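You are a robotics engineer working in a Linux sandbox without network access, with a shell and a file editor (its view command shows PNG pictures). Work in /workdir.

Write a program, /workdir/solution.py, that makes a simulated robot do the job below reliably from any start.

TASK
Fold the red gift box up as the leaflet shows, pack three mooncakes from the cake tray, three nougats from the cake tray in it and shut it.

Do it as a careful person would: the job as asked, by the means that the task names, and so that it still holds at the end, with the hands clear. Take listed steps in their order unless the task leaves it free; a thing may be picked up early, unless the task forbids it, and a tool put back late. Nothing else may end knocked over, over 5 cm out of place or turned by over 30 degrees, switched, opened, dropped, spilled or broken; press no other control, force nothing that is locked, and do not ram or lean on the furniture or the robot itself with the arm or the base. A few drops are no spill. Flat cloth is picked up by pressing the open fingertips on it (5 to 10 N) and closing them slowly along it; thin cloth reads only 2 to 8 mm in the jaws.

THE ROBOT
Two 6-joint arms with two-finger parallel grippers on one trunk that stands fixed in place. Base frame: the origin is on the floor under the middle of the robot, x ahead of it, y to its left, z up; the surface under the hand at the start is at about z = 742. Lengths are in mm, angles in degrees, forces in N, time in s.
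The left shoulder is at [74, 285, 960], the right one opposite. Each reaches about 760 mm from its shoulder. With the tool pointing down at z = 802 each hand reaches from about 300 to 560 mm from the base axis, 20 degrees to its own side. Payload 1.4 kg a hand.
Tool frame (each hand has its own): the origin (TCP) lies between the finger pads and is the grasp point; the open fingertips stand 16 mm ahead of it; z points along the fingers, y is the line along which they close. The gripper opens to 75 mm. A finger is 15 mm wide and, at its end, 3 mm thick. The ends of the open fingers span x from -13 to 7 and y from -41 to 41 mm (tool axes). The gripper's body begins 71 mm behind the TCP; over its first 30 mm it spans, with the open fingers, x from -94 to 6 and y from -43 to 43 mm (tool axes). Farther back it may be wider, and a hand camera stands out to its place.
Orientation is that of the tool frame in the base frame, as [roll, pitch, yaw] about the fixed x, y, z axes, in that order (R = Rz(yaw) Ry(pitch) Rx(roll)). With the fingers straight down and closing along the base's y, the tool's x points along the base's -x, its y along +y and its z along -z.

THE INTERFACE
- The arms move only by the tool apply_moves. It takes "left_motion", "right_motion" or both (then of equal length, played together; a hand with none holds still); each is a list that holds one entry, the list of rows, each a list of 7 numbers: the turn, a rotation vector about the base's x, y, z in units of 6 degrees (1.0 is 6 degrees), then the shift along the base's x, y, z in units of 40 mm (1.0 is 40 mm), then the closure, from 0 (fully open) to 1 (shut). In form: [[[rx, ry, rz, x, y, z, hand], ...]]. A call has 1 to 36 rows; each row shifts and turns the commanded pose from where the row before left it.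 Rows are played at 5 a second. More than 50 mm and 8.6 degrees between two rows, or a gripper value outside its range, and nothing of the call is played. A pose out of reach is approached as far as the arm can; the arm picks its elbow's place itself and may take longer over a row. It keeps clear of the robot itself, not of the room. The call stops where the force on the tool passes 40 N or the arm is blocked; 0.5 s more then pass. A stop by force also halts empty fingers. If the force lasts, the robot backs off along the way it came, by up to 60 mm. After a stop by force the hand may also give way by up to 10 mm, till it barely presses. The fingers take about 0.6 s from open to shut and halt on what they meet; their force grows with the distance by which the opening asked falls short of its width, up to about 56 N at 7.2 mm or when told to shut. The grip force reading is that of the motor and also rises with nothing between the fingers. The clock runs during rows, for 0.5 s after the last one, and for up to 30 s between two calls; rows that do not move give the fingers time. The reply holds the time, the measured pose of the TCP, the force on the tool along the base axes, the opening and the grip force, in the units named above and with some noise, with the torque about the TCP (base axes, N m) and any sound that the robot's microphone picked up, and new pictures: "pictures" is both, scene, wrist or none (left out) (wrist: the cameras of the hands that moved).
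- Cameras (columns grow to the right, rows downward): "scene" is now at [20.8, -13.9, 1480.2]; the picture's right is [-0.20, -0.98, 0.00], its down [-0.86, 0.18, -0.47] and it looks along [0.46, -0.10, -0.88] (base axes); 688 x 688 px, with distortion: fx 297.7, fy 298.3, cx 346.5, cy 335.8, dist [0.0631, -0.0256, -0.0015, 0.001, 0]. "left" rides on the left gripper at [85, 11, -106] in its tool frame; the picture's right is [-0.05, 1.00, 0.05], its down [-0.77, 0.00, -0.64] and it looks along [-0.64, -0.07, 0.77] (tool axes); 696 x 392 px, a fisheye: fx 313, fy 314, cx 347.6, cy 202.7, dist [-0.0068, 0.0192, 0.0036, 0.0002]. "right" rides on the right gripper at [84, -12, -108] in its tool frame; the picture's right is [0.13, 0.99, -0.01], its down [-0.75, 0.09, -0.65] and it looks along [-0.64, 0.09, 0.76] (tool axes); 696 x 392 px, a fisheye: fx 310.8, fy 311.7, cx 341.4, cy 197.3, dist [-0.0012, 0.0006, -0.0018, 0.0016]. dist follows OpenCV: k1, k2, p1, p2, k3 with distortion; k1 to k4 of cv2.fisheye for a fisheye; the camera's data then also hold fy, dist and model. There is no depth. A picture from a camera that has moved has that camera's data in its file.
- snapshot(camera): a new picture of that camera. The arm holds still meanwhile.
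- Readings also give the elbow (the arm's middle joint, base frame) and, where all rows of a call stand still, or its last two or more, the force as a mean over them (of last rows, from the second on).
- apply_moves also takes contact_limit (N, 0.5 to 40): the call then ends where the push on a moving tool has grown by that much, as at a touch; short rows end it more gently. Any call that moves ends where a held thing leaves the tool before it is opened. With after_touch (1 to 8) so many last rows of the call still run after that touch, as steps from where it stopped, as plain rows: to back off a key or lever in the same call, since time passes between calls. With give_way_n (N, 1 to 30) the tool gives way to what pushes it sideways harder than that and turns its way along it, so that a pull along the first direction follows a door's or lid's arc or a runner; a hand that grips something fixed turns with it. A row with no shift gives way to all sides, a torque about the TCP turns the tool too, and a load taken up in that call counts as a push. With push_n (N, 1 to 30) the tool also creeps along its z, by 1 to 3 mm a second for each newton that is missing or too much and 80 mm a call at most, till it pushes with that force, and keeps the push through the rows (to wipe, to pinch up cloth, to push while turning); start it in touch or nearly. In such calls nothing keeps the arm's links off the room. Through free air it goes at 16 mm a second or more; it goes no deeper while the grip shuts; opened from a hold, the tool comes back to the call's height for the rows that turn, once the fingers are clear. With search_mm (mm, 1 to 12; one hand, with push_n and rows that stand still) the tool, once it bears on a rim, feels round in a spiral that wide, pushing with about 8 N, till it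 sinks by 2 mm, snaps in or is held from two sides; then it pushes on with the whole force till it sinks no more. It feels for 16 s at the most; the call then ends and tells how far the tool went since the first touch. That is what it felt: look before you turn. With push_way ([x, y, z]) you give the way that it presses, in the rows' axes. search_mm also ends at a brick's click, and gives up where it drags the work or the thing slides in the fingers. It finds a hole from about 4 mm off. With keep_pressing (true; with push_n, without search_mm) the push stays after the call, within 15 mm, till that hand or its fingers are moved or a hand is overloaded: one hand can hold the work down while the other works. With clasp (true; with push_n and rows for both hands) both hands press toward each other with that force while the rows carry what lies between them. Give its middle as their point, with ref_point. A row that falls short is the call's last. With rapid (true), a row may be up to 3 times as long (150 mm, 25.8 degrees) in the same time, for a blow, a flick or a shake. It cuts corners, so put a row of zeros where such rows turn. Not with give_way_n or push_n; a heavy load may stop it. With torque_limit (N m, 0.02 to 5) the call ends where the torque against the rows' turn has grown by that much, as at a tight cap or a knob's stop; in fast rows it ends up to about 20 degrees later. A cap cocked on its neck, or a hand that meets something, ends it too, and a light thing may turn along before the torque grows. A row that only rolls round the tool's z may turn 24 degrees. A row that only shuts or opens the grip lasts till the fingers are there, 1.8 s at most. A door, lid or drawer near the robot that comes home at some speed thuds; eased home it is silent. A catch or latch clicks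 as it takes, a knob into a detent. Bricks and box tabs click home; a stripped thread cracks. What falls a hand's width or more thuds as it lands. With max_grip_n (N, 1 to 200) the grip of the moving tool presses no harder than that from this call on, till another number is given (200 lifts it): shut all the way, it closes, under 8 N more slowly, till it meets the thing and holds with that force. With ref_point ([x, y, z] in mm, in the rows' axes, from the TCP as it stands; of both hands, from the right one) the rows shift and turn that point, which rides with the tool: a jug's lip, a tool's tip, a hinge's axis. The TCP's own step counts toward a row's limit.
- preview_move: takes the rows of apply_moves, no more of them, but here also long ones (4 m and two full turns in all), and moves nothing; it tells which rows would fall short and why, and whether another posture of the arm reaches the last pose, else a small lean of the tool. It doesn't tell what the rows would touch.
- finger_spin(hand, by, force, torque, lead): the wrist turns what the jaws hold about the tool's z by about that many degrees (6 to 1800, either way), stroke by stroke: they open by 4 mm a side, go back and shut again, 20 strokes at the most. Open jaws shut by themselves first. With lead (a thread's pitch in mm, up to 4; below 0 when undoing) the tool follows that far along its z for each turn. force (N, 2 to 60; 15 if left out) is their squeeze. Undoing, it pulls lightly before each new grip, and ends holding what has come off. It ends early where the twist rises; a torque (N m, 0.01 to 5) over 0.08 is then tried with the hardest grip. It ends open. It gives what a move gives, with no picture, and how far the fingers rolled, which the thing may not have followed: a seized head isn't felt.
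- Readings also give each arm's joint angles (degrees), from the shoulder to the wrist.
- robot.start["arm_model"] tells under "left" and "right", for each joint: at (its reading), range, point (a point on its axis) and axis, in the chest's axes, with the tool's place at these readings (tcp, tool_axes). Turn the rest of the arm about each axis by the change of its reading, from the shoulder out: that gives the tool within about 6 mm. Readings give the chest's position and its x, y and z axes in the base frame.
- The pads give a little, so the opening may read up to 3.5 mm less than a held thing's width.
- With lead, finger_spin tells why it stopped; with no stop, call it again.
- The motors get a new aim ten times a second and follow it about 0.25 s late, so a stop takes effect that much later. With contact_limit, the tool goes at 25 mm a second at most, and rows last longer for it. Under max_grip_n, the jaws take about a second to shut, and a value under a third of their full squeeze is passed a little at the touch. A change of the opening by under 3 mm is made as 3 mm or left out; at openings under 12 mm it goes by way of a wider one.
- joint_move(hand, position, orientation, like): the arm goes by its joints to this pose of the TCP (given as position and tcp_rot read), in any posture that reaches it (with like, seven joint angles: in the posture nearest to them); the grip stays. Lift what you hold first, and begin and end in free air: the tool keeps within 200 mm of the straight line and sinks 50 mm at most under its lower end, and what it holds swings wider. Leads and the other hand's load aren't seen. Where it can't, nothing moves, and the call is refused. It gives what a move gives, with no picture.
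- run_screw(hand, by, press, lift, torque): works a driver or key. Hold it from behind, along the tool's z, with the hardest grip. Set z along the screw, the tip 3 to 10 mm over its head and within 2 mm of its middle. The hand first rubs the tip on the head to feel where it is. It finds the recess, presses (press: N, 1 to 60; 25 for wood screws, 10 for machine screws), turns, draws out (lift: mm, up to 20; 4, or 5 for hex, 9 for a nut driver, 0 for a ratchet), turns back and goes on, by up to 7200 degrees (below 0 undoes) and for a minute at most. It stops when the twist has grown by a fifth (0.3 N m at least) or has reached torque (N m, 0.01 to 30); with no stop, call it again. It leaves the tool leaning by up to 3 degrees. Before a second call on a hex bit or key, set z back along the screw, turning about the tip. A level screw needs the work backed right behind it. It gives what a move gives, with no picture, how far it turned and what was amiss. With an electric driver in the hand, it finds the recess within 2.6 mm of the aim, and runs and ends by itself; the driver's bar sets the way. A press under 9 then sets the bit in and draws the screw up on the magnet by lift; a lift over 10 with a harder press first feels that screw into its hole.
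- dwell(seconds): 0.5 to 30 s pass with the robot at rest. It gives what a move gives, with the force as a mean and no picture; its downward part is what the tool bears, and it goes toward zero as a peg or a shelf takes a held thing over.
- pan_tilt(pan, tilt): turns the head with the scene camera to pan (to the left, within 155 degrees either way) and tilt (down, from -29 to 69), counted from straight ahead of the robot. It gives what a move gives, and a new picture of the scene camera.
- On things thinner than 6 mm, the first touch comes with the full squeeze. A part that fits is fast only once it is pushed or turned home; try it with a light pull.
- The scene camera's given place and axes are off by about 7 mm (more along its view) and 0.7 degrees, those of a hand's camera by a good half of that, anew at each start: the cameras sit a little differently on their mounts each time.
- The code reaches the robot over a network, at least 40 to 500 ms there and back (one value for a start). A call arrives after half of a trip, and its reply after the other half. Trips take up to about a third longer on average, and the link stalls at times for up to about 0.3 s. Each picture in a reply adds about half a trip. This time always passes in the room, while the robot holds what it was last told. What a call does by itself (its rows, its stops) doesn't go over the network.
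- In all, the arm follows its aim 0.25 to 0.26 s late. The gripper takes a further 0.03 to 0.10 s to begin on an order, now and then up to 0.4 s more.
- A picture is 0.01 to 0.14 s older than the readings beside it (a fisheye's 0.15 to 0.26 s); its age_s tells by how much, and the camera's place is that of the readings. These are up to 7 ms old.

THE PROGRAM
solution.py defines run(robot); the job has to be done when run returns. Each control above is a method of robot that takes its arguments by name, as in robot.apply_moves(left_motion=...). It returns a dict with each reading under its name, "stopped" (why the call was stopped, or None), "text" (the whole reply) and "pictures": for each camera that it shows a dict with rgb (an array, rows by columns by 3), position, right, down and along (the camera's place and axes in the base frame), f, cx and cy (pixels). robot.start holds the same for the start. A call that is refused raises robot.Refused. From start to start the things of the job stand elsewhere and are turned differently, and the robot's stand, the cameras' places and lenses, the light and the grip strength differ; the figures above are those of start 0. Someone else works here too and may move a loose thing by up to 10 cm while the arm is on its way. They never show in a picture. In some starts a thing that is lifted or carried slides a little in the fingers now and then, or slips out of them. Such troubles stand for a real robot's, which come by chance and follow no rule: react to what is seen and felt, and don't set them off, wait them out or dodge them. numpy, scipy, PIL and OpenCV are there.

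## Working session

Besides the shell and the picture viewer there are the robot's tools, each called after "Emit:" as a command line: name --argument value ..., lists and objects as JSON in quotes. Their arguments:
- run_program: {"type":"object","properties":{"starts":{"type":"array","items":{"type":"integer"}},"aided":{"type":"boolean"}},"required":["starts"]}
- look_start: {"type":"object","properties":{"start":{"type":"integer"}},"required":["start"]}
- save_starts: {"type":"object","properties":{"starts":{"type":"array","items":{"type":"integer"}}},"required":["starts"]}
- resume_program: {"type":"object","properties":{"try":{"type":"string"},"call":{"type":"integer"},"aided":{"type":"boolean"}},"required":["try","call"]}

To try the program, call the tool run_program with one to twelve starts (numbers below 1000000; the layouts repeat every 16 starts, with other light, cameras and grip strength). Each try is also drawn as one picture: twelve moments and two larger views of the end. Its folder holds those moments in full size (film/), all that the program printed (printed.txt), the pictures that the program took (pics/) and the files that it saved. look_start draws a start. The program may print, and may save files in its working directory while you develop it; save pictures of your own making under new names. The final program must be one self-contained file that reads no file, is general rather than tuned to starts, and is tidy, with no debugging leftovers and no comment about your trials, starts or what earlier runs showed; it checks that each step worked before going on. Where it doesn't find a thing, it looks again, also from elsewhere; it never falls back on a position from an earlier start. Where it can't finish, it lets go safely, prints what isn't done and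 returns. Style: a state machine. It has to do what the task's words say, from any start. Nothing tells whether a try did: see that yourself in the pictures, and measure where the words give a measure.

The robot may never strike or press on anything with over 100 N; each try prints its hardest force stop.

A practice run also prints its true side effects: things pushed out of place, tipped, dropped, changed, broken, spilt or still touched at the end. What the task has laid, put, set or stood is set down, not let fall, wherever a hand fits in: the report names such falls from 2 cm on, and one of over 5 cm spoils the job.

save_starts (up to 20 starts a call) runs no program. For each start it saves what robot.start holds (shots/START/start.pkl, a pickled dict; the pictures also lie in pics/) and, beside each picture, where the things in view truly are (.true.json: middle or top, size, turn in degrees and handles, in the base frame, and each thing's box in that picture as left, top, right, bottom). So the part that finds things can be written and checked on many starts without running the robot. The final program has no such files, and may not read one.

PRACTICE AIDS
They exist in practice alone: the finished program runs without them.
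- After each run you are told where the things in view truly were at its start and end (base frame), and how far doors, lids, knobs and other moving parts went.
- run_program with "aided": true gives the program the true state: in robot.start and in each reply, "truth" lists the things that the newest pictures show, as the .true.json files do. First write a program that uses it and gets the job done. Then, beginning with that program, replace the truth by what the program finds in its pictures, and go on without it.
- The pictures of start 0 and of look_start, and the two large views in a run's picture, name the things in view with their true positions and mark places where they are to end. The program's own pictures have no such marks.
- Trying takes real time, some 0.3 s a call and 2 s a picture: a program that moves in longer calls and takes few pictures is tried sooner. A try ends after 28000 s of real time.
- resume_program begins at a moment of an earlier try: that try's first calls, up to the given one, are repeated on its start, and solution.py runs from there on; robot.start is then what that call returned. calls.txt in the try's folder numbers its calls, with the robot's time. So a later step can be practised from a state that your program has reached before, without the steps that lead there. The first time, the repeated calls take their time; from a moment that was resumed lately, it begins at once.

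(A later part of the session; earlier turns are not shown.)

```bash
cd /workdir && cat src/b_sight.py src/c_arms.py
```

```text
# ---------------------------------------------------------------- seeing

TABLE_HEIGHT = 742.0


def table_grid(height, step, x_range=(100, 900), y_range=(-700, 900)):
    x, y = np.meshgrid(np.arange(*x_range, step), np.arange(*y_range, step), indexing="ij")
    return np.stack([x, y, np.full(x.shape, height)], -1)


def disc(radius):
    return cv2.getStructuringElement(cv2.MORPH_ELLIPSE, (2 * radius + 1,) * 2)


def sample(image, pixels):
    pixels = np.clip(pixels, -9, 9999).astype(np.float32)
    return cv2.remap(image, pixels[..., 0], pixels[..., 1], cv2.INTER_LINEAR)


class View:
    """One picture, with the postures in which the arms were read."""

    def __init__(self, camera, picture, postures):
        self.camera, self.picture, self.postures = camera, picture, postures
        axes = Rotation.from_matrix(np.column_stack([picture[key] for key in ("right", "down", "along")]))
        self.pose = self.given = frame(axes.as_matrix(), picture["position"])
        self.rgb = cv2.GaussianBlur(np.asarray(picture["rgb"], np.float32), (0, 0), 0.7)
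        red, green = self.rgb[..., 0], self.rgb[..., 1]
        self.redness = (red - green) / (red + green + 30)
        dark = ((self.rgb.max(2) < 100) & (red - green < 22)).astype(np.uint8)
        hidden = cv2.dilate(cv2.erode(dark, disc(2 if camera == "scene" else 4)), disc(4 if camera == "scene" else 8))
        if camera == "scene":
            for posture in postures.values():
                for point in np.concatenate([np.linspace(*posture.points[i:i + 2], 12) for i in (1, 2)]):
                    radius = 55 * picture["f"] / ((point - self.pose[:3, 3]) @ self.pose[:3, 2])
                    centre = np.clip(self.project(point + 25 * Z), -999, 1999)
                    cv2.circle(hidden, centre.astype(int).tolist(), int(abs(radius)), 1, -1)
        self.clear = 1 - hidden.astype(np.float32)

    def project(self, points):
        x, y, z = np.moveaxis((points - self.pose[:3, 3]) @ self.pose[:3, :3], -1, 0)
        lens = self.picture
        k = lens["dist"]
        if lens["model"] == "fisheye":
            radius = np.hypot(x, y) + 1e-9
            angle = np.minimum(np.arctan2(radius, z), 1.6)
            scale = angle * np.polyval([*k[::-1], 1], angle ** 2) / radius
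            u, v = x * scale, y * scale
        else:
            x, y = x / z, y / z
            square = np.minimum(x * x + y * y, 3)
            scale = np.polyval([k[4], k[1], k[0], 1], square)
            u = x * scale + 2 * k[2] * x * y + k[3] * (square + 2 * x * x)
            v = y * scale + 2 * k[3] * x * y + k[2] * (square + 2 * y * y)
        return np.stack([lens["cx"] + lens["f"] * u, lens["cy"] + lens["fy"] * v], -1)

    def fingertip(self, tip, root):
        """The pixel of the dark fingertip that is expected at `tip`."""
        tip, root = self.project(np.array([tip, root]))
        grid = tip + np.stack(np.meshgrid(*[np.arange(-80, 80, 0.4)] * 2), -1)
        dark = (sample(self.rgb, grid).max(2) < 95).astype(np.uint8)
        labels = cv2.connectedComponents(cv2.morphologyEx(dark, cv2.MORPH_OPEN, disc(3)))[1]
        pixels = grid[labels == np.bincount(labels[(length(grid - root) < 15) & (labels > 0)], minlength=1).argmax()]
        ahead = pixels @ unit(tip - root)
        return pixels[ahead > ahead.max() - 1.5].mean(0) + 0.7 * unit(tip - root)

    def flat_blank(self):
        """The pose of the flat blank, and the share of it that is seen."""
        grid = table_grid(TABLE_HEIGHT, 4)
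        red = (sample(self.redness, self.project(grid)) > 0.17).astype(np.float32)
        matches = []
        for yaw in range(-180, 180, 3):
            stencil = np.zeros((201, 201), np.float32)
            for panel in PANELS.values():
                corners = (panel.corners @ turn(Z, yaw).T)[:, 1::-1] / 4 + 100
                cv2.fillConvexPoly(stencil, corners.round().astype(np.int32), 1)
            share = cv2.filter2D(red, -1, stencil / stencil.sum(), borderType=cv2.BORDER_CONSTANT)
            matches.append((frame(turn(Z, yaw), grid.reshape(-1, 3)[share.argmax()]), share.max()))
        return max(matches, key=lambda match: match[1])

    def edges(self, poses, marks=slice(None)):
        """Those marks at which red should end in this picture: panel, point, pixel, direction and scale."""
        stack = np.array(list(poses.values()))
        panel, eye = MARK_PANEL[marks], self.pose[:3, 3]
        rotation = stack[panel, :3, :3]
        points = np.einsum("nij,nj->ni", rotation, MARK_PLACE[marks]) + stack[panel, :3, 3]
        outward, face = np.einsum("nij,nj->ni", rotation, MARK_NORMAL[marks]), rotation[:, :, 2]
        sight = unit(eye - points)
        facing = (face * sight).sum(1)
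        points = points + face * np.sign(facing)[:, None] * CARD / 2
        pixels, along, beyond = self.project(np.array([points, points + np.cross(face, outward), points + outward]))
        across = unit(along - pixels)[:, ::-1] * (1, -1)
        across *= np.sign((across * (beyond - pixels)).sum(1))[:, None]
        scale = self.picture["f"] / length(eye - points)
        covered, backed = np.zeros((2, len(points)), bool)
        for index, (pose, (starts, _, normals)) in enumerate(zip(stack, BORDERS)):
            origin = (eye - pose[:3, 3]) @ pose[:3, :3]
            rays = np.array([points - eye, points + 4 * outward - eye]) @ pose[:3, :3]
            share = -origin[2] / (rays[..., 2] + 1e-9)
            outside = ((origin + share[..., None] * rays) @ normals.T - (starts * normals).sum(1)).max(2)
            met = (share > 0) & (panel != index)
            covered |= met[0] & (outside[0] < 3) & (share[0] < 1)
            backed |= met[1] & (outside[1] < 1)
        cut_shows = MARK_CUT[marks] & ((outward * sight).sum(1) * CARD * scale > 0.7) & (points[:, 2] > stack[0, 2, 3] + 8)
        keep = ~covered & (~backed | cut_shows) & (abs(facing) > 0.12) & (sample(self.clear, pixels[None])[0] > 0.99)
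        return panel[keep], points[keep], pixels[keep], across[keep], scale[keep]

    def steps(self, pixels, across, offsets):
        """How sharply red ends at each offset from each pixel."""
        line = pixels[:, None] + offsets[..., None] * across[:, None]
        before, after = line - 1.2 * across[:, None], line + 1.2 * across[:, None]
        inside = sample(self.redness, before)
        return (inside - sample(self.redness, after)) * (inside > 0.12) * (sample(self.clear, after) > 0.99)


class Belief:
    """A Kalman filter over the box's pose and creases and over the errors of arms and cameras."""

    SPREAD = {
        "box": [30, 30, 10, 5],
        "folds": [0.2] * len(FOLDS),
        "scene": [5, 5, 9, 0.7, 0.7, 0.7],
        **{hand: [1.0, 1.0, 1.0, 2.5, 2.5, 2.5] for hand in HANDS},
        **{hand + " sag": [0.01, 0.1, 0.1, 0.7, 0.7, 0.01] for hand in HANDS},
        **{hand + " camera": [0.4, 0.4, 0.4, 0.4, 0.4, 0.4] for hand in HANDS},
    }
    PLAY = np.array([0.15, 0.1, 0.1, 0.4, 0.4, 0.4])

    def __init__(self):
        ends = np.cumsum([len(spread) for spread in self.SPREAD.values()])
        self.slot = {key: np.arange(end - len(self.SPREAD[key]), end) for key, end in zip(self.SPREAD, ends)}
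        self.mean = np.zeros(ends[-1])
        self.covariance = np.diag(np.concatenate(list(self.SPREAD.values())) ** 2.0)
        self.mount = {}

    @property
    def box(self):
        *origin, yaw = self.mean[self.slot["box"]]
        return frame(turn(Z, yaw), origin)

    @property
    def angles(self):
        return dict(zip(FOLDS, self.mean[self.slot["folds"]]))

    def poses(self, angles=()):
        return panel_poses(self.box, {**self.angles, **dict(angles)})

    def expect_box(self, pose, spread):
        slot = self.slot["box"][[0, 1, 3]]
        self.mean[slot] = *pose[:2, 3], bearing(pose[:, 0])
        self.covariance[slot, slot] += (spread * np.array([1, 1, 0.4])) ** 2

    def expect_fold(self, name, angle, spread=6):
        index = self.slot["folds"][FOLDS.index(name)]
        self.mean[index] = angle
        self.covariance[index, :] = self.covariance[:, index] = 0
        self.covariance[index, index] = spread ** 2

    def arm_error(self, hand, posture, play=0):
        """The motion from where a hand is read to where it is."""
        sag = self.mean[self.slot[hand + " sag"]] * posture.weight()
        return posture.displacement(self.mean[self.slot[hand]] + sag + play)

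    def find_mount(self, view):
        """Find how a hand camera sits from its open fingertips; tell whether they were seen."""
        hand = view.postures[view.camera].pose
        tips, roots = np.array([[(2, y, -1.8) for y in (-38.7, 38.7)], [(-3, y, -30) for y in (-41, 41)]])
        seen = [view.fingertip(*apply(hand, pair)) for pair in zip(tips, roots)]
        fit = least_squares(lambda shift: (view.project(apply(hand, tips - shift)) - seen).ravel(), np.zeros(3))
        if length(fit.x) < 20 and abs(fit.fun).max() < 1.5:
            self.mount[view.camera] = fit.x
        return view.camera in self.mount

    def place(self, view, play=0):
        """Put a view's camera where it is believed to be."""
        if view.camera == "scene":
            error, anchor = self.mean[self.slot["scene"]], view.given
            view.anchor = view.pose = anchor @ frame(turn(error[3:], 1), error[:3])
        else:
            error, posture = self.mean[self.slot[view.camera + " camera"]], view.postures[view.camera]
            view.anchor = self.arm_error(view.camera, posture, play) @ posture.pose
            mount = frame(turn(error[3:], 1), error[:3] + self.mount[view.camera])
            view.pose = view.anchor @ mount @ np.linalg.inv(posture.pose) @ view.given
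        return view

    def sensitivity(self, view, poses, edges):
        """How far each edge moves in a picture with each number of the state, and with the joints' play."""
        panel, points, pixels, across, _ = edges
        shift = ((view.project(points + 0.1 * np.eye(3)[:, None]) - pixels) * across).sum(2).T * 10

        def turning(centres, axes):
            return np.radians(np.cross(points, shift) @ axes.T + shift @ np.cross(centres, axes).T)

        rows, play = np.zeros((len(points), len(self.mean))), np.zeros((len(points), 6))
        rows[:, self.slot["box"]] = np.c_[shift, turning(self.box[:3, 3], Z[None])]
        hinges = np.array([apply(poses[name], PANELS[name].hinge) for name in FOLDS])
        axes = np.array([poses[name][:3, :3] @ np.cross(PANELS[name].outward, Z) for name in FOLDS])
        rows[:, self.slot["folds"]] = turning(hinges, axes) * CARRIES[panel]
        camera = -np.c_[shift @ view.anchor[:3, :3], turning(view.anchor[:3, 3], view.anchor[:3, :3].T)]
        if view.camera == "scene":
            rows[:, self.slot["scene"]] = camera
        else:
            posture = view.postures[view.camera]
            play = -turning(posture.points, posture.axes)
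            rows[:, self.slot[view.camera]] = play
            rows[:, self.slot[view.camera + " sag"]] = play * posture.weight()
            rows[:, self.slot[view.camera + " camera"]] = camera
        return rows, play

    def update(self, views):
        """Fit the model's edges to pictures, searching ever more narrowly."""
        size = len(self.mean)
        prior = np.r_[self.mean, np.zeros(6 * len(views))]
        spread = np.diag(np.r_[np.zeros(size), np.tile(self.PLAY ** 2, len(views))])
        spread[:size, :size] = self.covariance
        state, stiffness = prior.copy(), np.linalg.inv(spread)
        for width in (2.5, 1.8, 1.2, 0.8, 0.5, 0.3, 0.15, 0, 0):
            poses = self.poses()
            information, pull = stiffness.copy(), stiffness @ (prior - state)
            for number, view in enumerate(views):
                own = slice(size + 6 * number, size + 6 * number + 6)
                edges = self.place(view, state[own]).edges(poses)
                _, _, pixels, across, scale = edges
                view.agreement = 0
                if len(pixels) < 10:
                    continue
                rows = np.zeros((len(pixels), len(state)))
                rows[:, :size], rows[:, own] = self.sensitivity(view, poses, edges)
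                reach = np.clip(width * np.sqrt(((rows @ spread) * rows).sum(1)), 2 + scale, 60)
                shares = np.linspace(-1, 1, 81)
                steps = view.steps(pixels, across, reach[:, None] * shares)
                best = (steps / (1 + shares ** 2)).argmax(1)
                found = (steps.max(1) > 0.05) & (abs(shares[best]) < 1)
                miss = reach * shares[best]
                weight = found / (1 + (3 * shares[best]) ** 2) / (4 + 4 * scale ** 2 + reach ** 2 / 4)
                information += (rows.T * weight) @ rows
                pull += rows.T @ (weight * miss)
                view.agreement = found.mean()
            state += np.linalg.solve(information, pull)
            self.mean = state[:size].copy()
        self.covariance = np.linalg.inv(information)[:size, :size]
        self.play = state[size:]


# ---------------------------------------------------------------- moving

OPEN = 75.0
Goal = namedtuple("Goal", "pose opening force", defaults=(None, np.zeros(3)))


class Trouble(Exception):
    """A step did not go as planned."""


def other(hand):
    return "right" if hand == "left" else "left"


def leaning(hand, point, degrees, toward=0):
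    """The turn that tilts downward fingers away from their arm's foot, or `toward` degrees left of that."""
    return turn(heading(azimuth(hand, point) + toward - 90), degrees)


def within_reach(hand, pose):
    """The pose, with the fingers leaning outward as far as the arm needs."""
    for _ in range(15):
        posture = Posture(hand, pose)
        if posture.angles[2] > 30 and posture.angles[3] < 80:
            break
        pose = about(pose[:3, 3], posture.axes[1], -3) @ pose
    return pose


class Arms:
    """Moves the hands to true poses, and leads the soft joints so that they give a wanted force."""

    def __init__(self, robot, belief):
        self.robot, self.belief, self.reading = robot, belief, robot.start
        self.command = {hand: self.read(hand) for hand in HANDS}
        self.opening = {hand: self.width(hand) for hand in HANDS}

    def read(self, hand):
        rotation = Rotation.from_euler("xyz", self.reading[hand + "_tcp_rot"], degrees=True)
        return frame(rotation.as_matrix(), self.reading[hand + "_position"]) @ TIP

    def pose(self, hand):
        return self.belief.arm_error(hand, Posture(hand, self.read(hand))) @ self.read(hand)

    def tip(self, hand):
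        return self.pose(hand)[:3, 3]

    def width(self, hand):
        return self.reading[hand + "_gripper_width"]

    def aim(self, hand, goal):
        pose = goal.pose
        for _ in range(2):
            posture = Posture(hand, pose)
            pose = np.linalg.inv(self.belief.arm_error(hand, posture)) @ goal.pose
        lead = posture.torques(pose[:3, 3], goal.force) / JOINT_STIFFNESS
        return posture.displacement(lead) @ pose

    def move(self, step=40.0, settle=0, options=(), **paths):
        """Take hands through lists of goals, `step` mm a row; tell why that was stopped, if it was."""
        track = {hand: [(self.command[hand], self.opening[hand])] for hand in paths}
        for goals in zip(*paths.values()):
            legs = {hand: between(track[hand][-1][0], self.aim(hand, goal)) for hand, goal in zip(paths, goals)}
            count = int(max(max(length(spin) / 8, length(shift) / step) for spin, shift in legs.values())) + 1
            for (hand, (spin, shift)), goal in zip(legs.items(), goals):
                pose, opening = track[hand][-1]
                change = 0 if goal.opening is None else goal.opening - opening
                track[hand] += [(frame(turn(spin, share) @ pose[:3, :3], pose[:3, 3] + share * shift),
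                                 opening + share * change) for share in np.arange(1, count + 1) / count]
        for points in track.values():
            points += points[-1:] * settle
        for first in range(0, len(points) - 1, 36):
            parts = {hand: points[first:first + 37] for hand, points in track.items()}
            motions = {hand + "_motion": [list(map(self.row, part, part[1:]))] for hand, part in parts.items()}
            self.reading = self.robot.apply_moves(**motions, **dict(options))
            stopped = self.reading["stopped"] or ("out of reach" if "out of reach" in self.reading["text"] else None)
            for hand, part in parts.items():
                self.command[hand], self.opening[hand] = part[-1]
            if stopped:
                self.command = {hand: self.read(hand) for hand in HANDS}
                raise Trouble(stopped)

    @staticmethod
    def row(start, end):
        spin, shift = between(*(pose @ np.linalg.inv(TIP) for pose, _ in (start, end)))
        return np.r_[spin / 6, shift / 40, np.clip(1 - end[1] / OPEN, 0, 1)].tolist()

    def travel(self, height, **goals):
        """Take hands up to a height, across, and down to their goals."""
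        paths = {}
        for hand, goal in goals.items():
            start, end = (shifted(pose, Z * max(height - pose[2, 3], 0)) for pose in (self.pose(hand), goal.pose))
            yaws = [bearing(posture.axes[1]) - 90 + HANDS[hand] * posture.angles[5]
                    for posture in (Posture(hand, start), Posture(hand, end))]
            lean, shift = between(*(frame(turn(Z, -yaw) @ pose[:3, :3], pose[:3, 3])
                                    for yaw, pose in zip(yaws, (start, end))))
            paths[hand] = [Goal(start)]
            for share in (1 / 3, 2 / 3, 1):
                spin = turn(Z, np.interp(share, (0, 1), yaws)) @ turn(lean, share) @ turn(Z, -yaws[0])
                paths[hand].append(Goal(within_reach(hand, frame(spin @ start[:3, :3], start[:3, 3] + share * shift)),
                                        goal.opening))
            paths[hand][0] = Goal(within_reach(hand, start))
            paths[hand].append(goal)
        self.move(settle=1, **paths)

    def wait(self, seconds):
        self.reading = self.robot.dwell(seconds=seconds)

    def view(self, camera):
        picture = self.robot.snapshot(camera=camera)["pictures"][camera]
        return View(camera, picture, {hand: Posture(hand, self.read(hand)) for hand in HANDS})
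```

```bash
cd /workdir && cat src/d_job.py dev/harness.py dev/b.py dev/fake.py dev/l.sh dev/p.py dev/t.py dev/e3.py dev/e4.py
```

```text
# ---------------------------------------------------------------- choosing how to work

Way = namedtuple("Way", "cost hand goals choice")
Grip = namedtuple("Grip", "along side roll pitch")


def reachable(way, obstacles=None):
    """The way with a cost for its lack of room, and the balls that its arm sweeps; None if it is out of reach."""
    postures = [Posture(way.hand, goal.pose) for goal in way.goals]
    margin = min(posture.margin for posture in postures)
    if margin < 5:
        return None
    balls = np.concatenate([posture.balls(goal.opening) for posture, goal in zip(postures, way.goals)])
    room = min(deck_gap(balls) - 10, 99 if obstacles is None else gap(balls, obstacles))
    if room < 2:
        return None
    return way._replace(cost=way.cost + 1.5 * max(18 - margin, 0) + max(15 - room, 0)), balls


def cheapest(ways, count, obstacles=None):
    options = filter(None, (reachable(way, obstacles) for way in ways))
    return sorted(options, key=lambda option: option[0].cost)[:count]


def presses(hand, boxes, spots):
    """The ways to keep the shut fingertips on a spot of the box frame while the box takes these poses."""
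    ways = []
    for spot in spots:
        points = [apply(box, (*spot, CARD / 2)) for box in boxes]
        for spin in (-90, -45, 0, 45, 90):
            for lean, toward in ((0, 0), (12, 0), (24, 0), (24, -60), (24, 60)):
                goals = [Goal(frame(leaning(hand, point, lean, toward) @ attitude(azimuth(hand, point) + spin), point), 0)
                         for point in points]
                ways.append(Way(0.2 * lean + 0.02 * abs(spin), hand, goals, (spot, spin, lean, toward)))
    return ways


def pair_up(strokes, box, spots, obstacles):
    """The best stroke of one hand together with the best way for the other to hold the card down."""
    pairs = []
    for hand in HANDS:
        options = cheapest([way for way in strokes if way.hand == hand], 30)
        holds = cheapest(presses(other(hand), [box], spots), 999, obstacles) if options else []
        for stroke, swept in options:
            goal = stroke.goals[1]
            for hold, balls in holds:
                lever = np.cross(goal.pose[:3, 3] - hold.goals[0].pose[:3, 3], goal.force)[2]
                room = gap(swept, balls)
                if room > 5:
                    pairs.append((stroke.cost + hold.cost + 0.02 * abs(lever) + max(30 - room, 0), stroke, hold))
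    if not pairs:
        raise Trouble("the hands have no room to work together")
    return min(pairs, key=lambda pair: pair[0])[1:]


def edge_attitude(crease, grip, angle):
    """Shut fingers with their flat side to a panel; their lean toward the crease wanes as it rises."""
    roll = grip.roll * np.interp(angle, (0, 110), (1, 0))
    return turn(crease.axis, roll) @ attitude(bearing(crease.axis * grip.side), grip.pitch)


def on_edge(crease, grip, angle, extra=0.0):
    """The goal of fingertips that hold a panel's cut edge by pressing it toward its crease."""
    point = crease.middle + grip.along * crease.axis + crease.depth * crease.radial(angle)
    force = crease.push(angle, crease.depth) * min(angle / 5, 1) - 4.5 * crease.radial(angle)
    return Goal(frame(edge_attitude(crease, grip, angle), point + (3 + extra) * crease.flat - Z * CARD / 2), 0, force)


def on_face(crease, grip, angle, effort=1.0):
    """The goal of fingertips that push a panel over from behind."""
    drop = 11 * crease.radial(max(angle, 90))
    point = crease.middle + grip.along * crease.axis + crease.depth * crease.radial(angle) - drop
    point = point + 3 * crease.flat - CARD / 2 * crease.onward(angle)
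    return Goal(frame(edge_attitude(crease, grip, angle), point), 0, effort * crease.push(angle, crease.depth - 8))


def on_ear(crease, grip, angle, effort=1.0):
    """The goal of fingertips that sweep an upright ear round; `grip` is their turn at its start and end."""
    point = crease.middle + 10 * crease.axis * np.sign(crease.axis[2]) + 40 * crease.radial(angle)
    yaw = bearing(-crease.onward(angle)) + np.sign(crease.axis[2]) * np.interp(angle, (0, 135), grip[:2])
    return Goal(frame(grip[2] @ attitude(yaw), point - 6 * crease.onward(angle)), 0,
                effort * crease.push(max(angle, -11), 40))


# ---------------------------------------------------------------- the job

class Job:
    def __init__(self, robot):
        self.belief = Belief()
        self.arms = Arms(robot, self.belief)

    @property
    def table(self):
        return self.belief.box[2, 3] - CARD / 2

    @property
    def headroom(self):
        return standing(self.belief.poses())[:, 2].max(initial=self.table + 40) + 25

    def stand_back(self):
        goals = {}
        for hand, place in (("left", (270, 430)), ("right", (270, -200))):
            place = np.r_[place, self.table + 170]
            aim = bearing(apply(self.belief.box, (0, 50, 0)) - place)
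            goals[hand] = Goal(within_reach(hand, frame(attitude(np.clip(aim, -60, 70)), place)), OPEN)
        self.arms.travel(self.headroom, **goals)

    def look(self, *cameras):
        self.views = [self.arms.view(camera) for camera in cameras]
        self.belief.update(self.views)

    def survey(self, moved=5):
        self.stand_back()
        self.belief.expect_box(self.belief.box, moved)
        self.look("scene", *HANDS)

    def find_blank(self):
        arms, belief = self.arms, self.belief
        belief.mean[2] = TABLE_HEIGHT
        arms.travel(960, left=Goal(frame(attitude(60, 15), (200, 560, 980)), OPEN),
                    right=Goal(frame(attitude(-40, 15), (250, -500, 980)), OPEN))
        view = arms.view("scene")
        pose, share = view.flat_blank()
        belief.expect_box(pose, 0)
        belief.update([view])
        for hand in HANDS:
            for reach, spin, height in ((300, 0, 190), (400, -70, 110), (400, 70, 110), (430, 0, 70)):
                foot = np.array([60, 300 * HANDS[hand], self.table + height])
                aim = bearing(belief.box[:3, 3] - foot)
                place = foot + min(length(belief.box[:3, 3] - foot), reach + 80) * heading(aim) - 60 * heading(aim + spin)
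                arms.travel(0, **{hand: Goal(within_reach(hand, frame(attitude(aim + spin), place)), OPEN)})
                view = arms.view(hand)
                if hand in belief.mount or belief.find_mount(view):
                    belief.update([view])
            self.stand_back()

    def slide(self, target, spots):
        """Drag the card over the table: with one fingertip, or with two far apart to turn it."""
        arms, start = self.arms, self.belief.box
        spin, shift = between(start, target)
        boxes = [frame(turn(spin, share) @ start[:3, :3], start[:3, 3] + share * shift) for share in np.linspace(0, 1, 4)]
        obstacles = standing(self.belief.poses())
        options = {hand: cheapest(presses(hand, boxes, spots), 999) for hand in HANDS}
        if length(spin) < 1:
            teams = [(way.cost + length(np.subtract(way.choice[0], (0, 60))), [way]) for hand in HANDS for way, _ in options[hand]]
        else:
            teams = [(left.cost + right.cost - 0.2 * length(np.subtract(left.choice[0], right.choice[0])), [left, right])
                     for left, swept in options["left"] for right, balls in options["right"]
                     if length(np.subtract(left.choice[0], right.choice[0])) > 190 and gap(swept, balls) > 15]
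        team = min(teams, key=lambda team: team[0])[1]
        say("   slide", [(way.hand, way.choice) for way in team])
        arms.travel(self.headroom, **{way.hand: Goal(shifted(way.goals[0].pose, 15 * Z), 0) for way in team})
        paths = {}
        for way in team:
            poses = [goal.pose for goal in way.goals]
            pulls = [3 * unit(after[:3, 3] - before[:3, 3]) for before, after in zip(poses[:1] + poses, poses)]
            paths[way.hand] = [Goal(pose, 0, pull - 7 * Z) for pose, pull in zip(poses, pulls)]
        arms.move(12, **paths)
        arms.move(12, **{hand: [path[-1]._replace(pose=shifted(path[-1].pose, (path[-1].pose[:3, 3] - arms.tip(hand)) * (1, 1, 0)))]
                         for hand, path in paths.items()})
        ends = {hand: arms.pose(hand) for hand in paths}
        arms.move(12, **{hand: [Goal(end), Goal(shifted(end, 20 * Z))] for hand, end in ends.items()})
        self.belief.expect_box(target, 10)
        self.survey()

    def team_up(self, strokes, spots, *states):
        """Choose a stroke, hold the card down with one hand and bring the other over the stroke's start."""
        obstacles = np.concatenate([standing(self.belief.poses(state)) for state in ({}, *states)])
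        stroke, self.hold = pair_up(strokes, self.belief.box, spots, obstacles)
        say("   plan", stroke.hand, [round(float(c)) for c in stroke.choice if np.ndim(c) == 0], "%.0f" % stroke.cost, "hold", self.hold.choice, "%.0f" % self.hold.cost)
        self.actor, spot = stroke.hand, self.hold.goals[0].pose
        self.arms.travel(self.headroom, **{way.hand: Goal(shifted(way.goals[0].pose, 15 * Z), way.goals[0].opening)
                                           for way in (stroke, self.hold)})
        self.arms.move(6, **{self.hold.hand: [Goal(spot), Goal(spot, 0, -20 * Z)]})
        return stroke

    def stroke(self, goals, step=8, settle=0):
        """Move the working hand while the holding hand takes up its push."""
        spot = self.hold.goals[0].pose
        braces = [Goal(spot, 0, -20 * Z - goal.force * (1, 1, 0)) for goal in goals]
        self.arms.move(step, settle, **{self.actor: goals, self.hold.hand: braces})
        return self.arms.tip(self.actor)

    def let_go(self):
        spot = self.arms.pose(self.hold.hand)
        self.arms.move(10, **{self.hold.hand: [Goal(spot), Goal(shifted(spot, 15 * Z))]})

    def prise(self, crease, grip, top):
        """Raise a flat panel by its cut edge."""
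        beside = on_edge(crease, grip, 0, 10).pose
        touch = self.stroke([Goal(beside, 0, -8 * Z)], 5, 1)
        sink = (touch[2] - beside[2, 3] - 0.5) * Z
        goal = on_edge(crease, grip, 0)
        extra = (self.stroke([goal._replace(pose=shifted(goal.pose, sink))], 5, 1) - goal.pose[:3, 3]) @ crease.flat
        if extra < -9:
            raise Trouble("the fingertips rode over the edge")
        self.stroke([on_edge(crease, grip, angle, extra) for angle in np.linspace(5, top, 9)], 6, 5)

    def fold_flat_panel(self, name, spots, target):
        crease = Crease(self.belief.poses(), name)
        ways = [Way(0.1 * abs(along) + roll + 0.4 * abs(pitch), hand,
                    [on_edge(crease, grip, 0, 15), on_face(crease, grip, 90), on_face(crease, grip, target)], grip)
                for hand in HANDS for along in crease.span * np.array([-0.2, 0, 0.2]) for side in (1, -1)
                for roll in (0, 7, 14) for pitch in (-10, 0, 12) for grip in [Grip(along, side, roll, pitch)]]
        grip = self.team_up(ways, spots, {name: 90}, {name: target}).choice
        self.prise(crease, grip, 65)
        clear = [Goal(shifted(on_edge(crease, grip, angle).pose, 12 * crease.radial(angle))) for angle in (55, 35, 12)]
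        self.stroke(clear, 12)
        self.arms.view(self.actor)
        self.stroke([on_face(crease, grip, angle) for angle in np.linspace(30, target, 12)], 8, 2)
        self.arms.view(self.actor)
        self.arms.wait(8)
        self.stroke([on_face(crease, grip, angle, 0) for angle in np.linspace(target - 15, 0.4 * target, 5)], 12)
        self.belief.expect_fold(name, 0.58 * target)
        self.let_go()
        self.survey()

    def fold_ear(self, name, target=130):
        side = PANELS[name].parent
        crease = Crease(self.belief.poses(), name)
        ways = [Way(0.05 * abs(135 + last - first) + lean, hand, [on_ear(crease, grip, angle) for angle in (-25, 45, 90, target)], grip)
                for hand in HANDS for first, last in ((70, -65), (90, -20), (20, -90), (90, 30), (-30, -90), (90, 90), (-90, -90), (0, 0))
                for lean in (0, 10, 20)
                for grip in [(first, last, leaning(hand, crease.middle, lean))]]
        grip = self.team_up(ways, FLOOR_SPOTS, {name: 90}, {name: target}).choice
        self.stroke([on_ear(crease, grip, angle) for angle in np.linspace(-25, target, 14)], 8, 2)
        self.arms.view(self.actor)
        self.arms.wait(6)
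        self.stroke([on_ear(crease, grip, angle, 0) for angle in np.linspace(target - 15, 0.4 * target, 5)], 12)
        self.belief.expect_fold(name, 0.58 * target)
        self.belief.expect_fold(side, self.belief.angles[side])
        self.let_go()
        self.survey()


FLOOR_SPOTS = [(x, y) for x in (-45, 0, 45) for y in (-50, 0, 50)]

# ================= dev harness
import pickle, base64, traceback, zlib
np.set_printoptions(precision=1, suppress=True, linewidth=170)
LOG = open('log.txt', 'w')
def say(*a): print(*a, file=LOG, flush=True)
def ab(n): return {'lid': 'lid'}.get(n, ''.join(w[0] for w in n.split()))
class Spy:
    def __init__(s, r, n): s.r = r; s.n = n; s.start = r.start; s.Refused = r.Refused; s.log = []; s.T = {}; s.said = {}; s.job = None; s.last = r.start; s.truth(r.start)
    def truth(s, r):
        o = ''
        for t in r.get('truth') or []:
            n = t['name'].replace('red gift box ', ''); s.T[n] = t
            v = round(t['now']) if 'now' in t else (*map(int, t['centre']), int(t['yaw']), t['tilt']) if n == 'red gift box' else 0
            if v != s.said.get(n, 0): s.said[n] = v; o += ' %s=%s' % (ab(n), v)
        return o
    def __getattr__(s, name):
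        def call(**k):
            r = getattr(s.r, name)(**k); s.n += 1
            if name == 'preview_move': return r
            s.last = {**s.last, **r}
            o = ''
            f = lambda v: ' '.join('%.0f' % x for x in v)
            for h in HANDS:
                if h + '_motion' in k and s.job:
                    A = s.job.arms; A.reading = r
                    o += ' %s[%s] F(%s) w%.0f' % (h[0], ' '.join('%.1f' % x for x in apply(np.linalg.inv(s.job.belief.box), A.tip(h))), f(r[h + '_contact_force']), r[h + '_gripper_width'])
            for l in r['text'].split('\n'):
                if not l.startswith(('time_s', 'left_', 'right_', 'chest', 'head pan', 'left joints allow', 'right joints allow', 'taken')): o += ' !' + l[:260]
            o += s.truth(r)
            if o: say('#%d' % s.n + o)
            s.log.append(dict(n=s.n, name=name, args=k, r={**s.last, 'pictures': r.get('pictures')}, T=dict(s.T)))
            return r
        return call
    def state(s):
        j = s.job
        return pickle.dumps((s.n, j.belief.__dict__, j.arms.command, j.arms.opening, {k: v for k, v in j.__dict__.items() if k not in ('arms', 'belief', 'robot', 'views', 'hold')}))
    def mark(s, tag):
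        say('== %s @%d t=%.0f' % (tag, s.n, s.last['time_s'])); open('cp%d.pkl' % s.n, 'wb').write(s.state())
_update = Belief.update
def _upd(self, views):
    before = pickle.dumps(self.__dict__); _update(self, views)
    SPY.log[-1].setdefault('fits', []).append((before, pickle.dumps(self.__dict__), [v.camera for v in views]))
    A = self.angles; T = SPY.T
    say('   fit', ' '.join('%s%.2f' % (v.camera[0], v.agreement) for v in views), self.mean[:4],
        ' '.join('%s=%.0f' % (ab(n), A[n]) + ('(%.0f)' % T[n]['now'] if n in T and abs(T[n]['now'] - A[n]) > 3 else '') for n in FOLDS
                 if abs(A[n] - SAID.get(n, 0)) > 2 or (n in T and abs(T[n]['now'] - A[n]) > 6)))
    SAID.update(A)
SAID = {}
Belief.update = _upd
def run(robot):
    global SPY
    st = pickle.loads(zlib.decompress(base64.b64decode(STATE))) if STATE else None
    SPY = Spy(robot, st[0] if st else 0); j = SPY.job = Job(SPY)
    if st: j.belief.__dict__.update(st[1]); j.arms.command, j.arms.opening = st[2:4]; j.__dict__.update(st[4])
    try: main(j)
    except Exception: say(traceback.format_exc()[-900:])
    finally:
        SPY.mark('end')
        for e in SPY.log:
            e['r'] = dict(e['r'], pictures={c: dict(p, rgb=cv2.imencode('.jpg', np.asarray(p['rgb']), [1, 96, cv2.IMWRITE_JPEG_SAMPLING_FACTOR, cv2.IMWRITE_JPEG_SAMPLING_FACTOR_444])[1]) for c, p in (e['r']['pictures'] or {}).items()})
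        pickle.dump(SPY.log, open('out2.pkl', 'wb'))
# b.py exp [run call] : sources + harness + experiment -> solution.py ;  b.py final : sources only
import sys,glob,base64,zlib
s=''.join(open(f).read() for f in sorted(glob.glob('/workdir/src/*.py')))
if sys.argv[1]!='final':
    st=''
    if len(sys.argv)>2:
        d=sorted(glob.glob(f'/workdir/runs/{int(sys.argv[2]):03d}_*'))[0]; st=base64.b64encode(zlib.compress(open(f'{d}/cp{sys.argv[3]}.pkl','rb').read())).decode()
    s+=open('/workdir/dev/harness.py').read()+f'STATE={st!r}\n'+open(f'/workdir/dev/{sys.argv[1]}.py').read()
compile(s,'s','exec'); open('/workdir/solution.py','w').write(s)
# kinematic dry run of solution.py with no pictures: catches exceptions and planning failures
import sys,os,pickle,time; os.chdir('/workdir/tmp')
exec(compile(open('/workdir/solution.py').read(),'/workdir/solution.py','exec'))
class Fake:
    Refused=KeyError
    def __init__(s):
        s.start=pickle.load(open('/workdir/shots/0/start.pkl','rb')); s.r=dict(s.start,text='')
        if STATE:
            st=pickle.loads(zlib.decompress(base64.b64decode(STATE)))
            for h in HANDS:
                T=st[2][h]@np.linalg.inv(TIP); s.r[h+'_position']=T[:3,3]; s.r[h+'_tcp_rot']=Rotation.from_matrix(T[:3,:3]).as_euler('xyz',degrees=True)
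            s.start=dict(s.r)
    def apply_moves(s,**k):
        for h in HANDS:
            for row in k.get(h+'_motion',[[]])[0]:
                row=np.array(row); assert length(row[:3])*6<8.6 and length(row[3:6])*40<50
                s.r[h+'_position']=s.r[h+'_position']+row[3:6]*40; s.r[h+'_gripper_width']=75*(1-row[6])
                R=Rotation.from_rotvec(row[:3]*6,degrees=True)*Rotation.from_euler('xyz',s.r[h+'_tcp_rot'],degrees=True); s.r[h+'_tcp_rot']=R.as_euler('xyz',degrees=True)
                P=Posture(h,frame(R.as_matrix(),s.r[h+'_position'])@TIP)
                if P.margin<-1: say('UNREACH',h,P.pose[:3,3],P.angles)
        return dict(s.r,pictures=None)
    def dwell(s,**k): return dict(s.r,pictures=None)
    def snapshot(s,camera): return dict(text='',pictures={camera:s.start['pictures'][camera]})
Belief.update=lambda s,v:[setattr(x,'agreement',1) for x in v]
Belief.find_mount=lambda s,v:s.mount.setdefault(v.camera,np.zeros(3)) is not None
t=time.time(); run(Fake()); print('cpu',time.time()-t)
print(''.join(l for l in open('log.txt') if not l.startswith('#'))[-2500:])
#!/bin/bash
cut -c1-${2:-230} $(ls -d /workdir/runs/$(printf %03d $1)_* | head -1)/log.txt
# p.py run call[-call][:cams] ... [-s scale] [-o overlay] [-z zoom on tips]
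exec(open('/workdir/dev/t.py').read())
def load2(n):
    L=pickle.load(open(sorted(glob.glob(f'/workdir/runs/{int(n):03d}_*'))[0]+'/out2.pkl','rb'))
    for e in L:
        for p in e['r']['pictures'].values(): p['rgb']=cv2.imdecode(p['rgb'],1)
    return L
def belief(b):
    B=Belief(); B.__dict__.update(pickle.loads(b)); return B
if __name__=='__main__' and len(sys.argv)>2:
    a=sys.argv[1:]; sc=.7; ov='-o' in a; zo='-z' in a; a=[x for x in a if x not in('-o','-z')]
    if '-s' in a: k=a.index('-s'); sc=float(a[k+1]); a=a[:k]
    L=load2(a[0]); ims=[];lab=[]
    for s in a[1:]:
        i,_,c=s.partition(':'); lo,_,hi=i.partition('-'); lo=int(lo); hi=int(hi or lo)
        for k,e in enumerate(L):
            if lo<=e['n']<=hi:
                F=[x['fits'][-1][1] for x in L[k:]+L[k::-1] if 'fits' in x]
                for v in views_of(e['r']):
                    if c and v.camera[0] not in c: continue
                    if ov: im=overlay(belief(F[0]),v,sc,True)
                    else:
                        im=v.picture['rgb']
                        if v.camera=='scene':
                            t=e['T'].get('red gift box'); u=v.project(np.array(t['centre'] if t else [400,100,742])+[20,60,20]); w=int(v.picture['f']*.5); im=cv2.resize(cv2.getRectSubPix(im,(2*w,2*int(w*392/696)),tuple(u)),(696,392),interpolation=cv2.INTER_CUBIC)
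                        elif zo: im=cv2.resize(cv2.getRectSubPix(im,(174,98),tuple(v.project(v.postures[v.camera].pose[:3,3])))[::-1,::-1],(696,392),interpolation=cv2.INTER_CUBIC)
                        else: im=im[::-1,::-1]
                        im=cv2.resize(im,None,fx=sc,fy=sc,interpolation=cv2.INTER_AREA if sc<1 else cv2.INTER_CUBIC)
                    ims.append(im); lab.append('%d %s'%(e['n'],v.camera[0]))
    sheet(ims,min(len(ims),max(1,int(2.1/sc))),labels=lab)
# dev helpers on top of the sources
import sys,glob,pickle; sys.path.insert(0,'/workdir/dev')
for f in sorted(glob.glob('/workdir/src/*.py')): exec(compile(open(f).read(),f,'exec'))
from v import load,sheet
np.set_printoptions(precision=1,suppress=True,linewidth=170)
def rpose(r,h): return frame(Rotation.from_euler('xyz',r[h+'_tcp_rot'],degrees=True).as_matrix(),r[h+'_position'])@TIP
def views_of(r): 
    P={h:Posture(h,rpose(r,h)) for h in HANDS}
    return [View(c,p,P) for c,p in (r.get('pictures') or {}).items()]
def overlay(B,v,sc=1,place=False):
    if place: B.place(v)
    im=np.array(v.picture['rgb']); e=v.edges(B.poses()); px=e[2]
    if v.camera=='scene':
        u=v.project(apply(B.box,(0,60,0))); w=int(v.picture['f']*.5); h=int(w*392/696); k=348/w
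        im=cv2.resize(cv2.getRectSubPix(im,(2*w,2*h),tuple(u)),(696,392),interpolation=cv2.INTER_CUBIC); px=(px-u)*k+(347.5,195.5)
    else: im=im[::-1,::-1].copy(); px=(695,391)-px
    im=cv2.resize(im,None,fx=sc,fy=sc,interpolation=cv2.INTER_AREA if sc<1 else cv2.INTER_CUBIC)
    for q in (px+.5)*sc-.5: cv2.circle(im,(q*16).astype(int).tolist(),10,(0,255,255),-1,cv2.LINE_AA,4)
    return im
def main(j):
    j.find_blank(); SPY.mark('found')
    j.slide(frame(turn(Z,0),(400,125,j.belief.box[2,3])),[(0,-60),(0,60),(0,200),(0,280)]); SPY.mark('slid')
    for n in ('left side','right side'):
        j.fold_flat_panel(n,FLOOR_SPOTS,132); SPY.mark(n)
    for n in ('left front ear','right front ear','left back ear','right back ear'):
        j.fold_ear(n); SPY.mark(n)
def main(j):
    A=j.arms
    c=Crease(j.belief.poses(),'left side')
    g0=Grip(0,1,0,0)
    j.team_up([Way(0,'right',[on_edge(c,g0,0,15),on_face(c,g0,90)],g0)],FLOOR_SPOTS)
    def E(roll,pitch,a,F,dz=0,ex=0):
        p=c.middle+c.depth*c.radial(a)+(3+ex)*c.flat+(dz-1.5)*Z
        return Goal(frame(turn(c.axis,roll)@attitude(bearing(c.axis),pitch),p),0,c.push(a,53)*min(a/5,1)-F*c.radial(a))
    for roll,pitch,F,dz,st in ((0,0,7,0,6),(0,0,10,0,6),(0,0,7,-2,6),(0,0,7,0,30),(-10,0,7,0,6),(-20,0,7,0,6),(8,0,10,0,6),(0,12,10,0,6),(0,0,4.5,0,6)):
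        say('TRY',roll,pitch,F,dz,st)
        A.move(20,right=[E(roll,pitch,0,0,15,10),E(roll,pitch,0,0,4,10)])
        A.move(5,1,right=[E(roll,pitch,0,0,dz,10),E(roll,pitch,0,F,dz)])
        A.view('right')
        A.move(st,right=[E(roll,pitch,a,F) for a in ((5,12,18,25) if st<10 else (25,))])
        A.view('right')
        A.move(20,right=[E(roll,pitch,25,0,0,12),E(roll,pitch,25,0,10,12),E(0,0,0,0,30,-12),E(0,0,0,0,2,-12),E(0,0,0,0,2,-12),E(0,0,0,0,15,-12)])
```

```bash
cd /workdir && sed -i 's/g0=Grip(0,1,0,0)/g0=Grip(0,1,0,12)/' dev/e4.py && python dev/b.py e4 22 27 && python dev/fake.py; dev/l.sh 23 | head -40
```

```text
cpu 0.4608023166656494
   plan right [0, 1, 0, 12] 7 hold ((45, 50), 90, 0, 0) 2
TRY 0 0 7 0 6
TRY 0 0 10 0 6
TRY 0 0 7 -2 6
TRY 0 0 7 0 30
TRY -10 0 7 0 6
TRY -20 0 7 0 6
TRY 8 0 10 0 6
UNREACH right [270.2 167.9 756.7] [ 66.3  83.7  13.8  77.4  87.1 -17.6]
UNREACH right [272.5 167.8 761.8] [ 66.1  83.2  13.8  78.   87.  -17.9]
UNREACH right [255.8 167.6 763.8] [ 66.7  83.   13.8  79.3  84.4 -16.7]
TRY 0 12 10 0 6
TRY 0 0 4.5 0 6
== end @83 t=0

   plan right [0, 1, 0, 12] 11 hold ((45, 50), 90, 0, 0) 2
#28 l[44.6 50.2 16.4] F(-5 1 2) w0 r[-176.2 2.5 16.0] F(1 3 1) w0
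#29 l[44.5 51.8 -1.0] F(-1 1 19) w0
#30 l[44.5 51.7 -1.0] F(-0 1 18) w0 r[-171.3 -7.5 -1.6] F(-3 -1 11) w0
#31 l[38.8 51.6 -2.3] F(6 -0 18) w0 r[-153.2 -2.8 -0.2] F(-4 2 2) w0
#32 l[38.8 51.4 -2.2] F(4 -1 18) w0 r[-106.7 0.1 47.3] F(-0 1 0) w0
#33 l[43.9 51.3 -0.9] F(-2 2 18) w0 r[-168.0 -0.7 13.9] F(0 0 1) w0
#35 l[38.7 51.0 -2.2] F(2 3 20) w0 r[-64.7 -0.2 32.2] F(-2 -4 -0) w0
#38 l[43.8 51.0 -0.9] F(-2 2 20) w0 r[-137.7 0.6 29.8] F(-2 -8 1) w0
#39 l[43.0 49.1 12.4] F(1 -0 -2) w0
#40 l[-159.8 285.0 166.6] F(-0 -0 -1) w75 r[-82.1 -338.3 170.0] F(1 0 -1) w75
   fit s0.83 l0.99 r0.54 [393.1 125.9 742.9  -6.9] ls=79(0)
== left side @43 t=103
   plan left [0, -1, 0, -10] 4 hold ((-45, 0), 45, 12, 0) 3
#44 l[146.6 19.7 83.8] F(2 0 1) w0 r[-48.4 -24.2 83.6] F(-5 -8 -1) w0 !left hand out of reach, approached as far as the arm can: row 19 (row 19: the arm would meet the other arm; short by 12.0 mm and 4.0 degrees) !right hand out o
  j.fold_flat_panel(n,FLOOR_SPOTS,132); SPY.mark(n)
    ~~~~~~~~~~~~~~~~~^^^^^^^^^^^^^^^^^^^
  File "solution.py", line 817, in fold_flat_panel
    grip = self.team_up(ways, spots, {name: 90}, {name: target}).choice
           ~~~~~~~~~~~~^^^^^^^^^^^^^^^^^^^^^^^^^^^^^^^^^^^^^^^^^
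  File "solution.py", line 784, in team_up
    self.arms.travel(self.headroom, **{way.hand: Goal(shifted(way.goals[0].pose, 15 * Z), way.goals[0].opening)
    ~~~~~~~~~~~~~~~~^^^^^^^^^^^^^^^^^^^^^^^^^^^^^^^^^^^^^^^^^^^^^^^^^^^^^^^^^^^^^^^^^^^^^^^^^^^^^^^^^^^^^^^^^^^
                                       for way in (stroke, self.hold)})
                                       ^^^^^^^^^^^^^^^^^^^^^^^^^^^^^^^^
  File "solution.py", line 603, in travel
    self.move(settle=1, **paths)
    ~~~~~~~~~^^^^^^^^^^^^^^^^^^^
  File "solution.py", line 580, in move
    raise Trouble(stopped)
<run_path>.Trouble: out of reach

== end @44 t=109
```

View /workdir/start0/pics/000_scene.png

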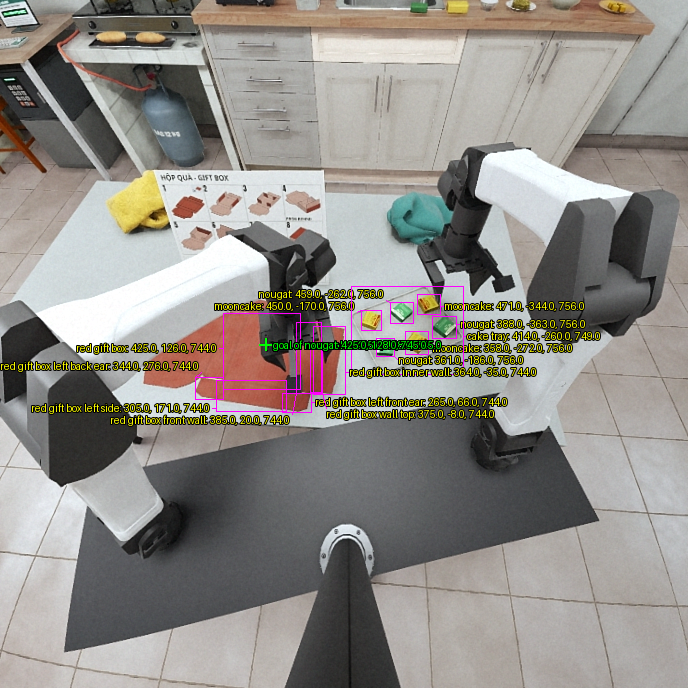

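```bash
cd /workdir && sed -i 's/for roll,pitch,F,dz,st in .*/for roll,pitch,F,dz,st in ((0,3,7,0,6),(0,3,10,0,6),(0,3,7,-2,6),(0,3,7,0,30),(-10,3,7,0,6),(-20,3,7,0,6),(8,10,10,0,6),(0,12,10,0,6),(0,3,4.5,0,6)):/; s/E(0,0,0,0/E(0,5,0,0/g' dev/e4.py && python dev/b.py e4 22 27 && python dev/fake.py
```

```text
cpu 0.48733043670654297
   plan right [0, 1, 0, 12] 7 hold ((45, 50), 90, 0, 0) 2
TRY 0 3 7 0 6
TRY 0 3 10 0 6
TRY 0 3 7 -2 6
TRY 0 3 7 0 30
TRY -10 3 7 0 6
TRY -20 3 7 0 6
TRY 8 10 10 0 6
TRY 0 12 10 0 6
TRY 0 3 4.5 0 6
== end @83 t=0
```

Emit:
resume_program --try "022_start0" --call 27 --aided true

```text
start 0: the program ran to its end; ended at 111 s after 33 calls; force stops 0; side effects: gift is still touched; picture: runs/025_start0/film.png
truly, at the start (base frame, mm): red gift box middle [425.0, 126.0, 744.0], turned -20.0 degrees; mooncake middle [471.0, -344.0, 756.0], turned 10.0 degrees; red gift box inside top [425.0, 128.0, 745.0], turned -20.0 degrees; mooncake middle [358.0, -272.0, 756.0], turned 133.0 degrees; mooncake middle [450.0, -170.0, 756.0], turned 145.0 degrees; nougat middle [388.0, -363.0, 756.0], turned 123.0 degrees; nougat middle [361.0, -186.0, 756.0], turned -17.0 degrees; nougat middle [459.0, -262.0, 756.0], turned 31.0 degrees; red gift box left front ear middle [265.0, 66.0, 744.0], turned to -0.0 degrees (shut 90.0, open 0.0); cake tray middle [414.0, -260.0, 749.0], turned -167.0 degrees; red gift box wall top middle [375.0, -8.0, 744.0], turned to -0.0 degrees (shut 90.0, open 0.0); red gift box inner wall middle [364.0, -35.0, 744.0], turned to -0.0 degrees (shut 90.0, open 0.0); red gift box front wall middle [385.0, 20.0, 744.0], turned to -0.0 degrees (shut 90.0, open 0.0); red gift box left side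 middle [305.0, 171.0, 744.0], turned to 0.0 degrees (shut 90.0, open 0.0); red gift box right front ear middle [505.0, -24.0, 744.0], turned to 0.0 degrees (shut 90.0, open 0.0); red gift box left back ear middle [344.0, 276.0, 744.0], turned to 0.0 degrees (shut 90.0, open 0.0)
truly, at the end (base frame, mm): red gift box middle [401.0, 135.0, 744.0], turned -5.0 degrees; mooncake middle [471.0, -344.0, 756.0], turned 10.0 degrees; red gift box inside top [401.0, 136.0, 745.0], turned -5.0 degrees; mooncake middle [358.0, -272.0, 756.0], turned 133.0 degrees; mooncake middle [450.0, -170.0, 756.0], turned 145.0 degrees; nougat middle [388.0, -363.0, 756.0], turned 123.0 degrees; nougat middle [361.0, -186.0, 756.0], turned -17.0 degrees; nougat middle [459.0, -262.0, 756.0], turned 31.0 degrees; red gift box left side middle [274.0, 146.0, 746.0], turned to 4.4 degrees (shut 90.0, open 0.0); red gift box back wall middle [411.0, 247.0, 744.0], turned to 0.0 degrees (shut 90.0, open 0.0); red gift box right side middle [529.0, 124.0, 744.0], turned to 0.0 degrees (shut 90.0, open 0.0); red gift box right back ear middle [538.0, 236.0, 744.0], turned to 0.0 degrees (shut 90.0, open 0.0); red gift box left back ear middle [283.0, 258.0, 746.0], turned to 0.0 degrees (shut 90.0, open 0.0); red gift box left front ear middle [264.0, 33.0, 746.0], turned to 0.0 degrees (shut 90.0, open 0.0); red gift box front wall middle [392.0, 22.0, 744.0], turned to 0.0 degrees (shut 90.0, open 0.0); red gift box lid middle [420.0, 355.0, 744.0], turned to -0.0 degrees (shut 90.0, open 0.0)
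truly, parts that move: red gift box left front ear turns from 90 (shut) to 0 (open) degrees: -0 at the start, -0 to -0 on the way, 0 at the end; red gift box wall top turns from 90 (shut) to 0 (open) degrees: -0 at the start, -0 to -0 on the way, 0 at the end; red gift box inner wall turns from 90 (shut) to 0 (open) degrees: -0 at the start, -0 to -0 on the way, 0 at the end; red gift box front wall turns from 90 (shut) to 0 (open) degrees: -0 at the start, -0 to -0 on the way, 0 at the end; red gift box left side turns from 90 (shut) to 0 (open) degrees: 0 at the start, 0 to 20 on the way, 4.4 at the end; red gift box right front ear turns from 90 (shut) to 0 (open) degrees: 0 at the start, 0 to 0 on the way, 0 at the end; red gift box left back ear turns from 90 (shut) to 0 (open) degrees: 0 at the start, 0 to 0 on the way, 0 at the end; red gift box left lid wing turns from 90 (shut) to 0 (open) degrees: 0 at the start, 0 to 0 on the way, 0 at the end
```

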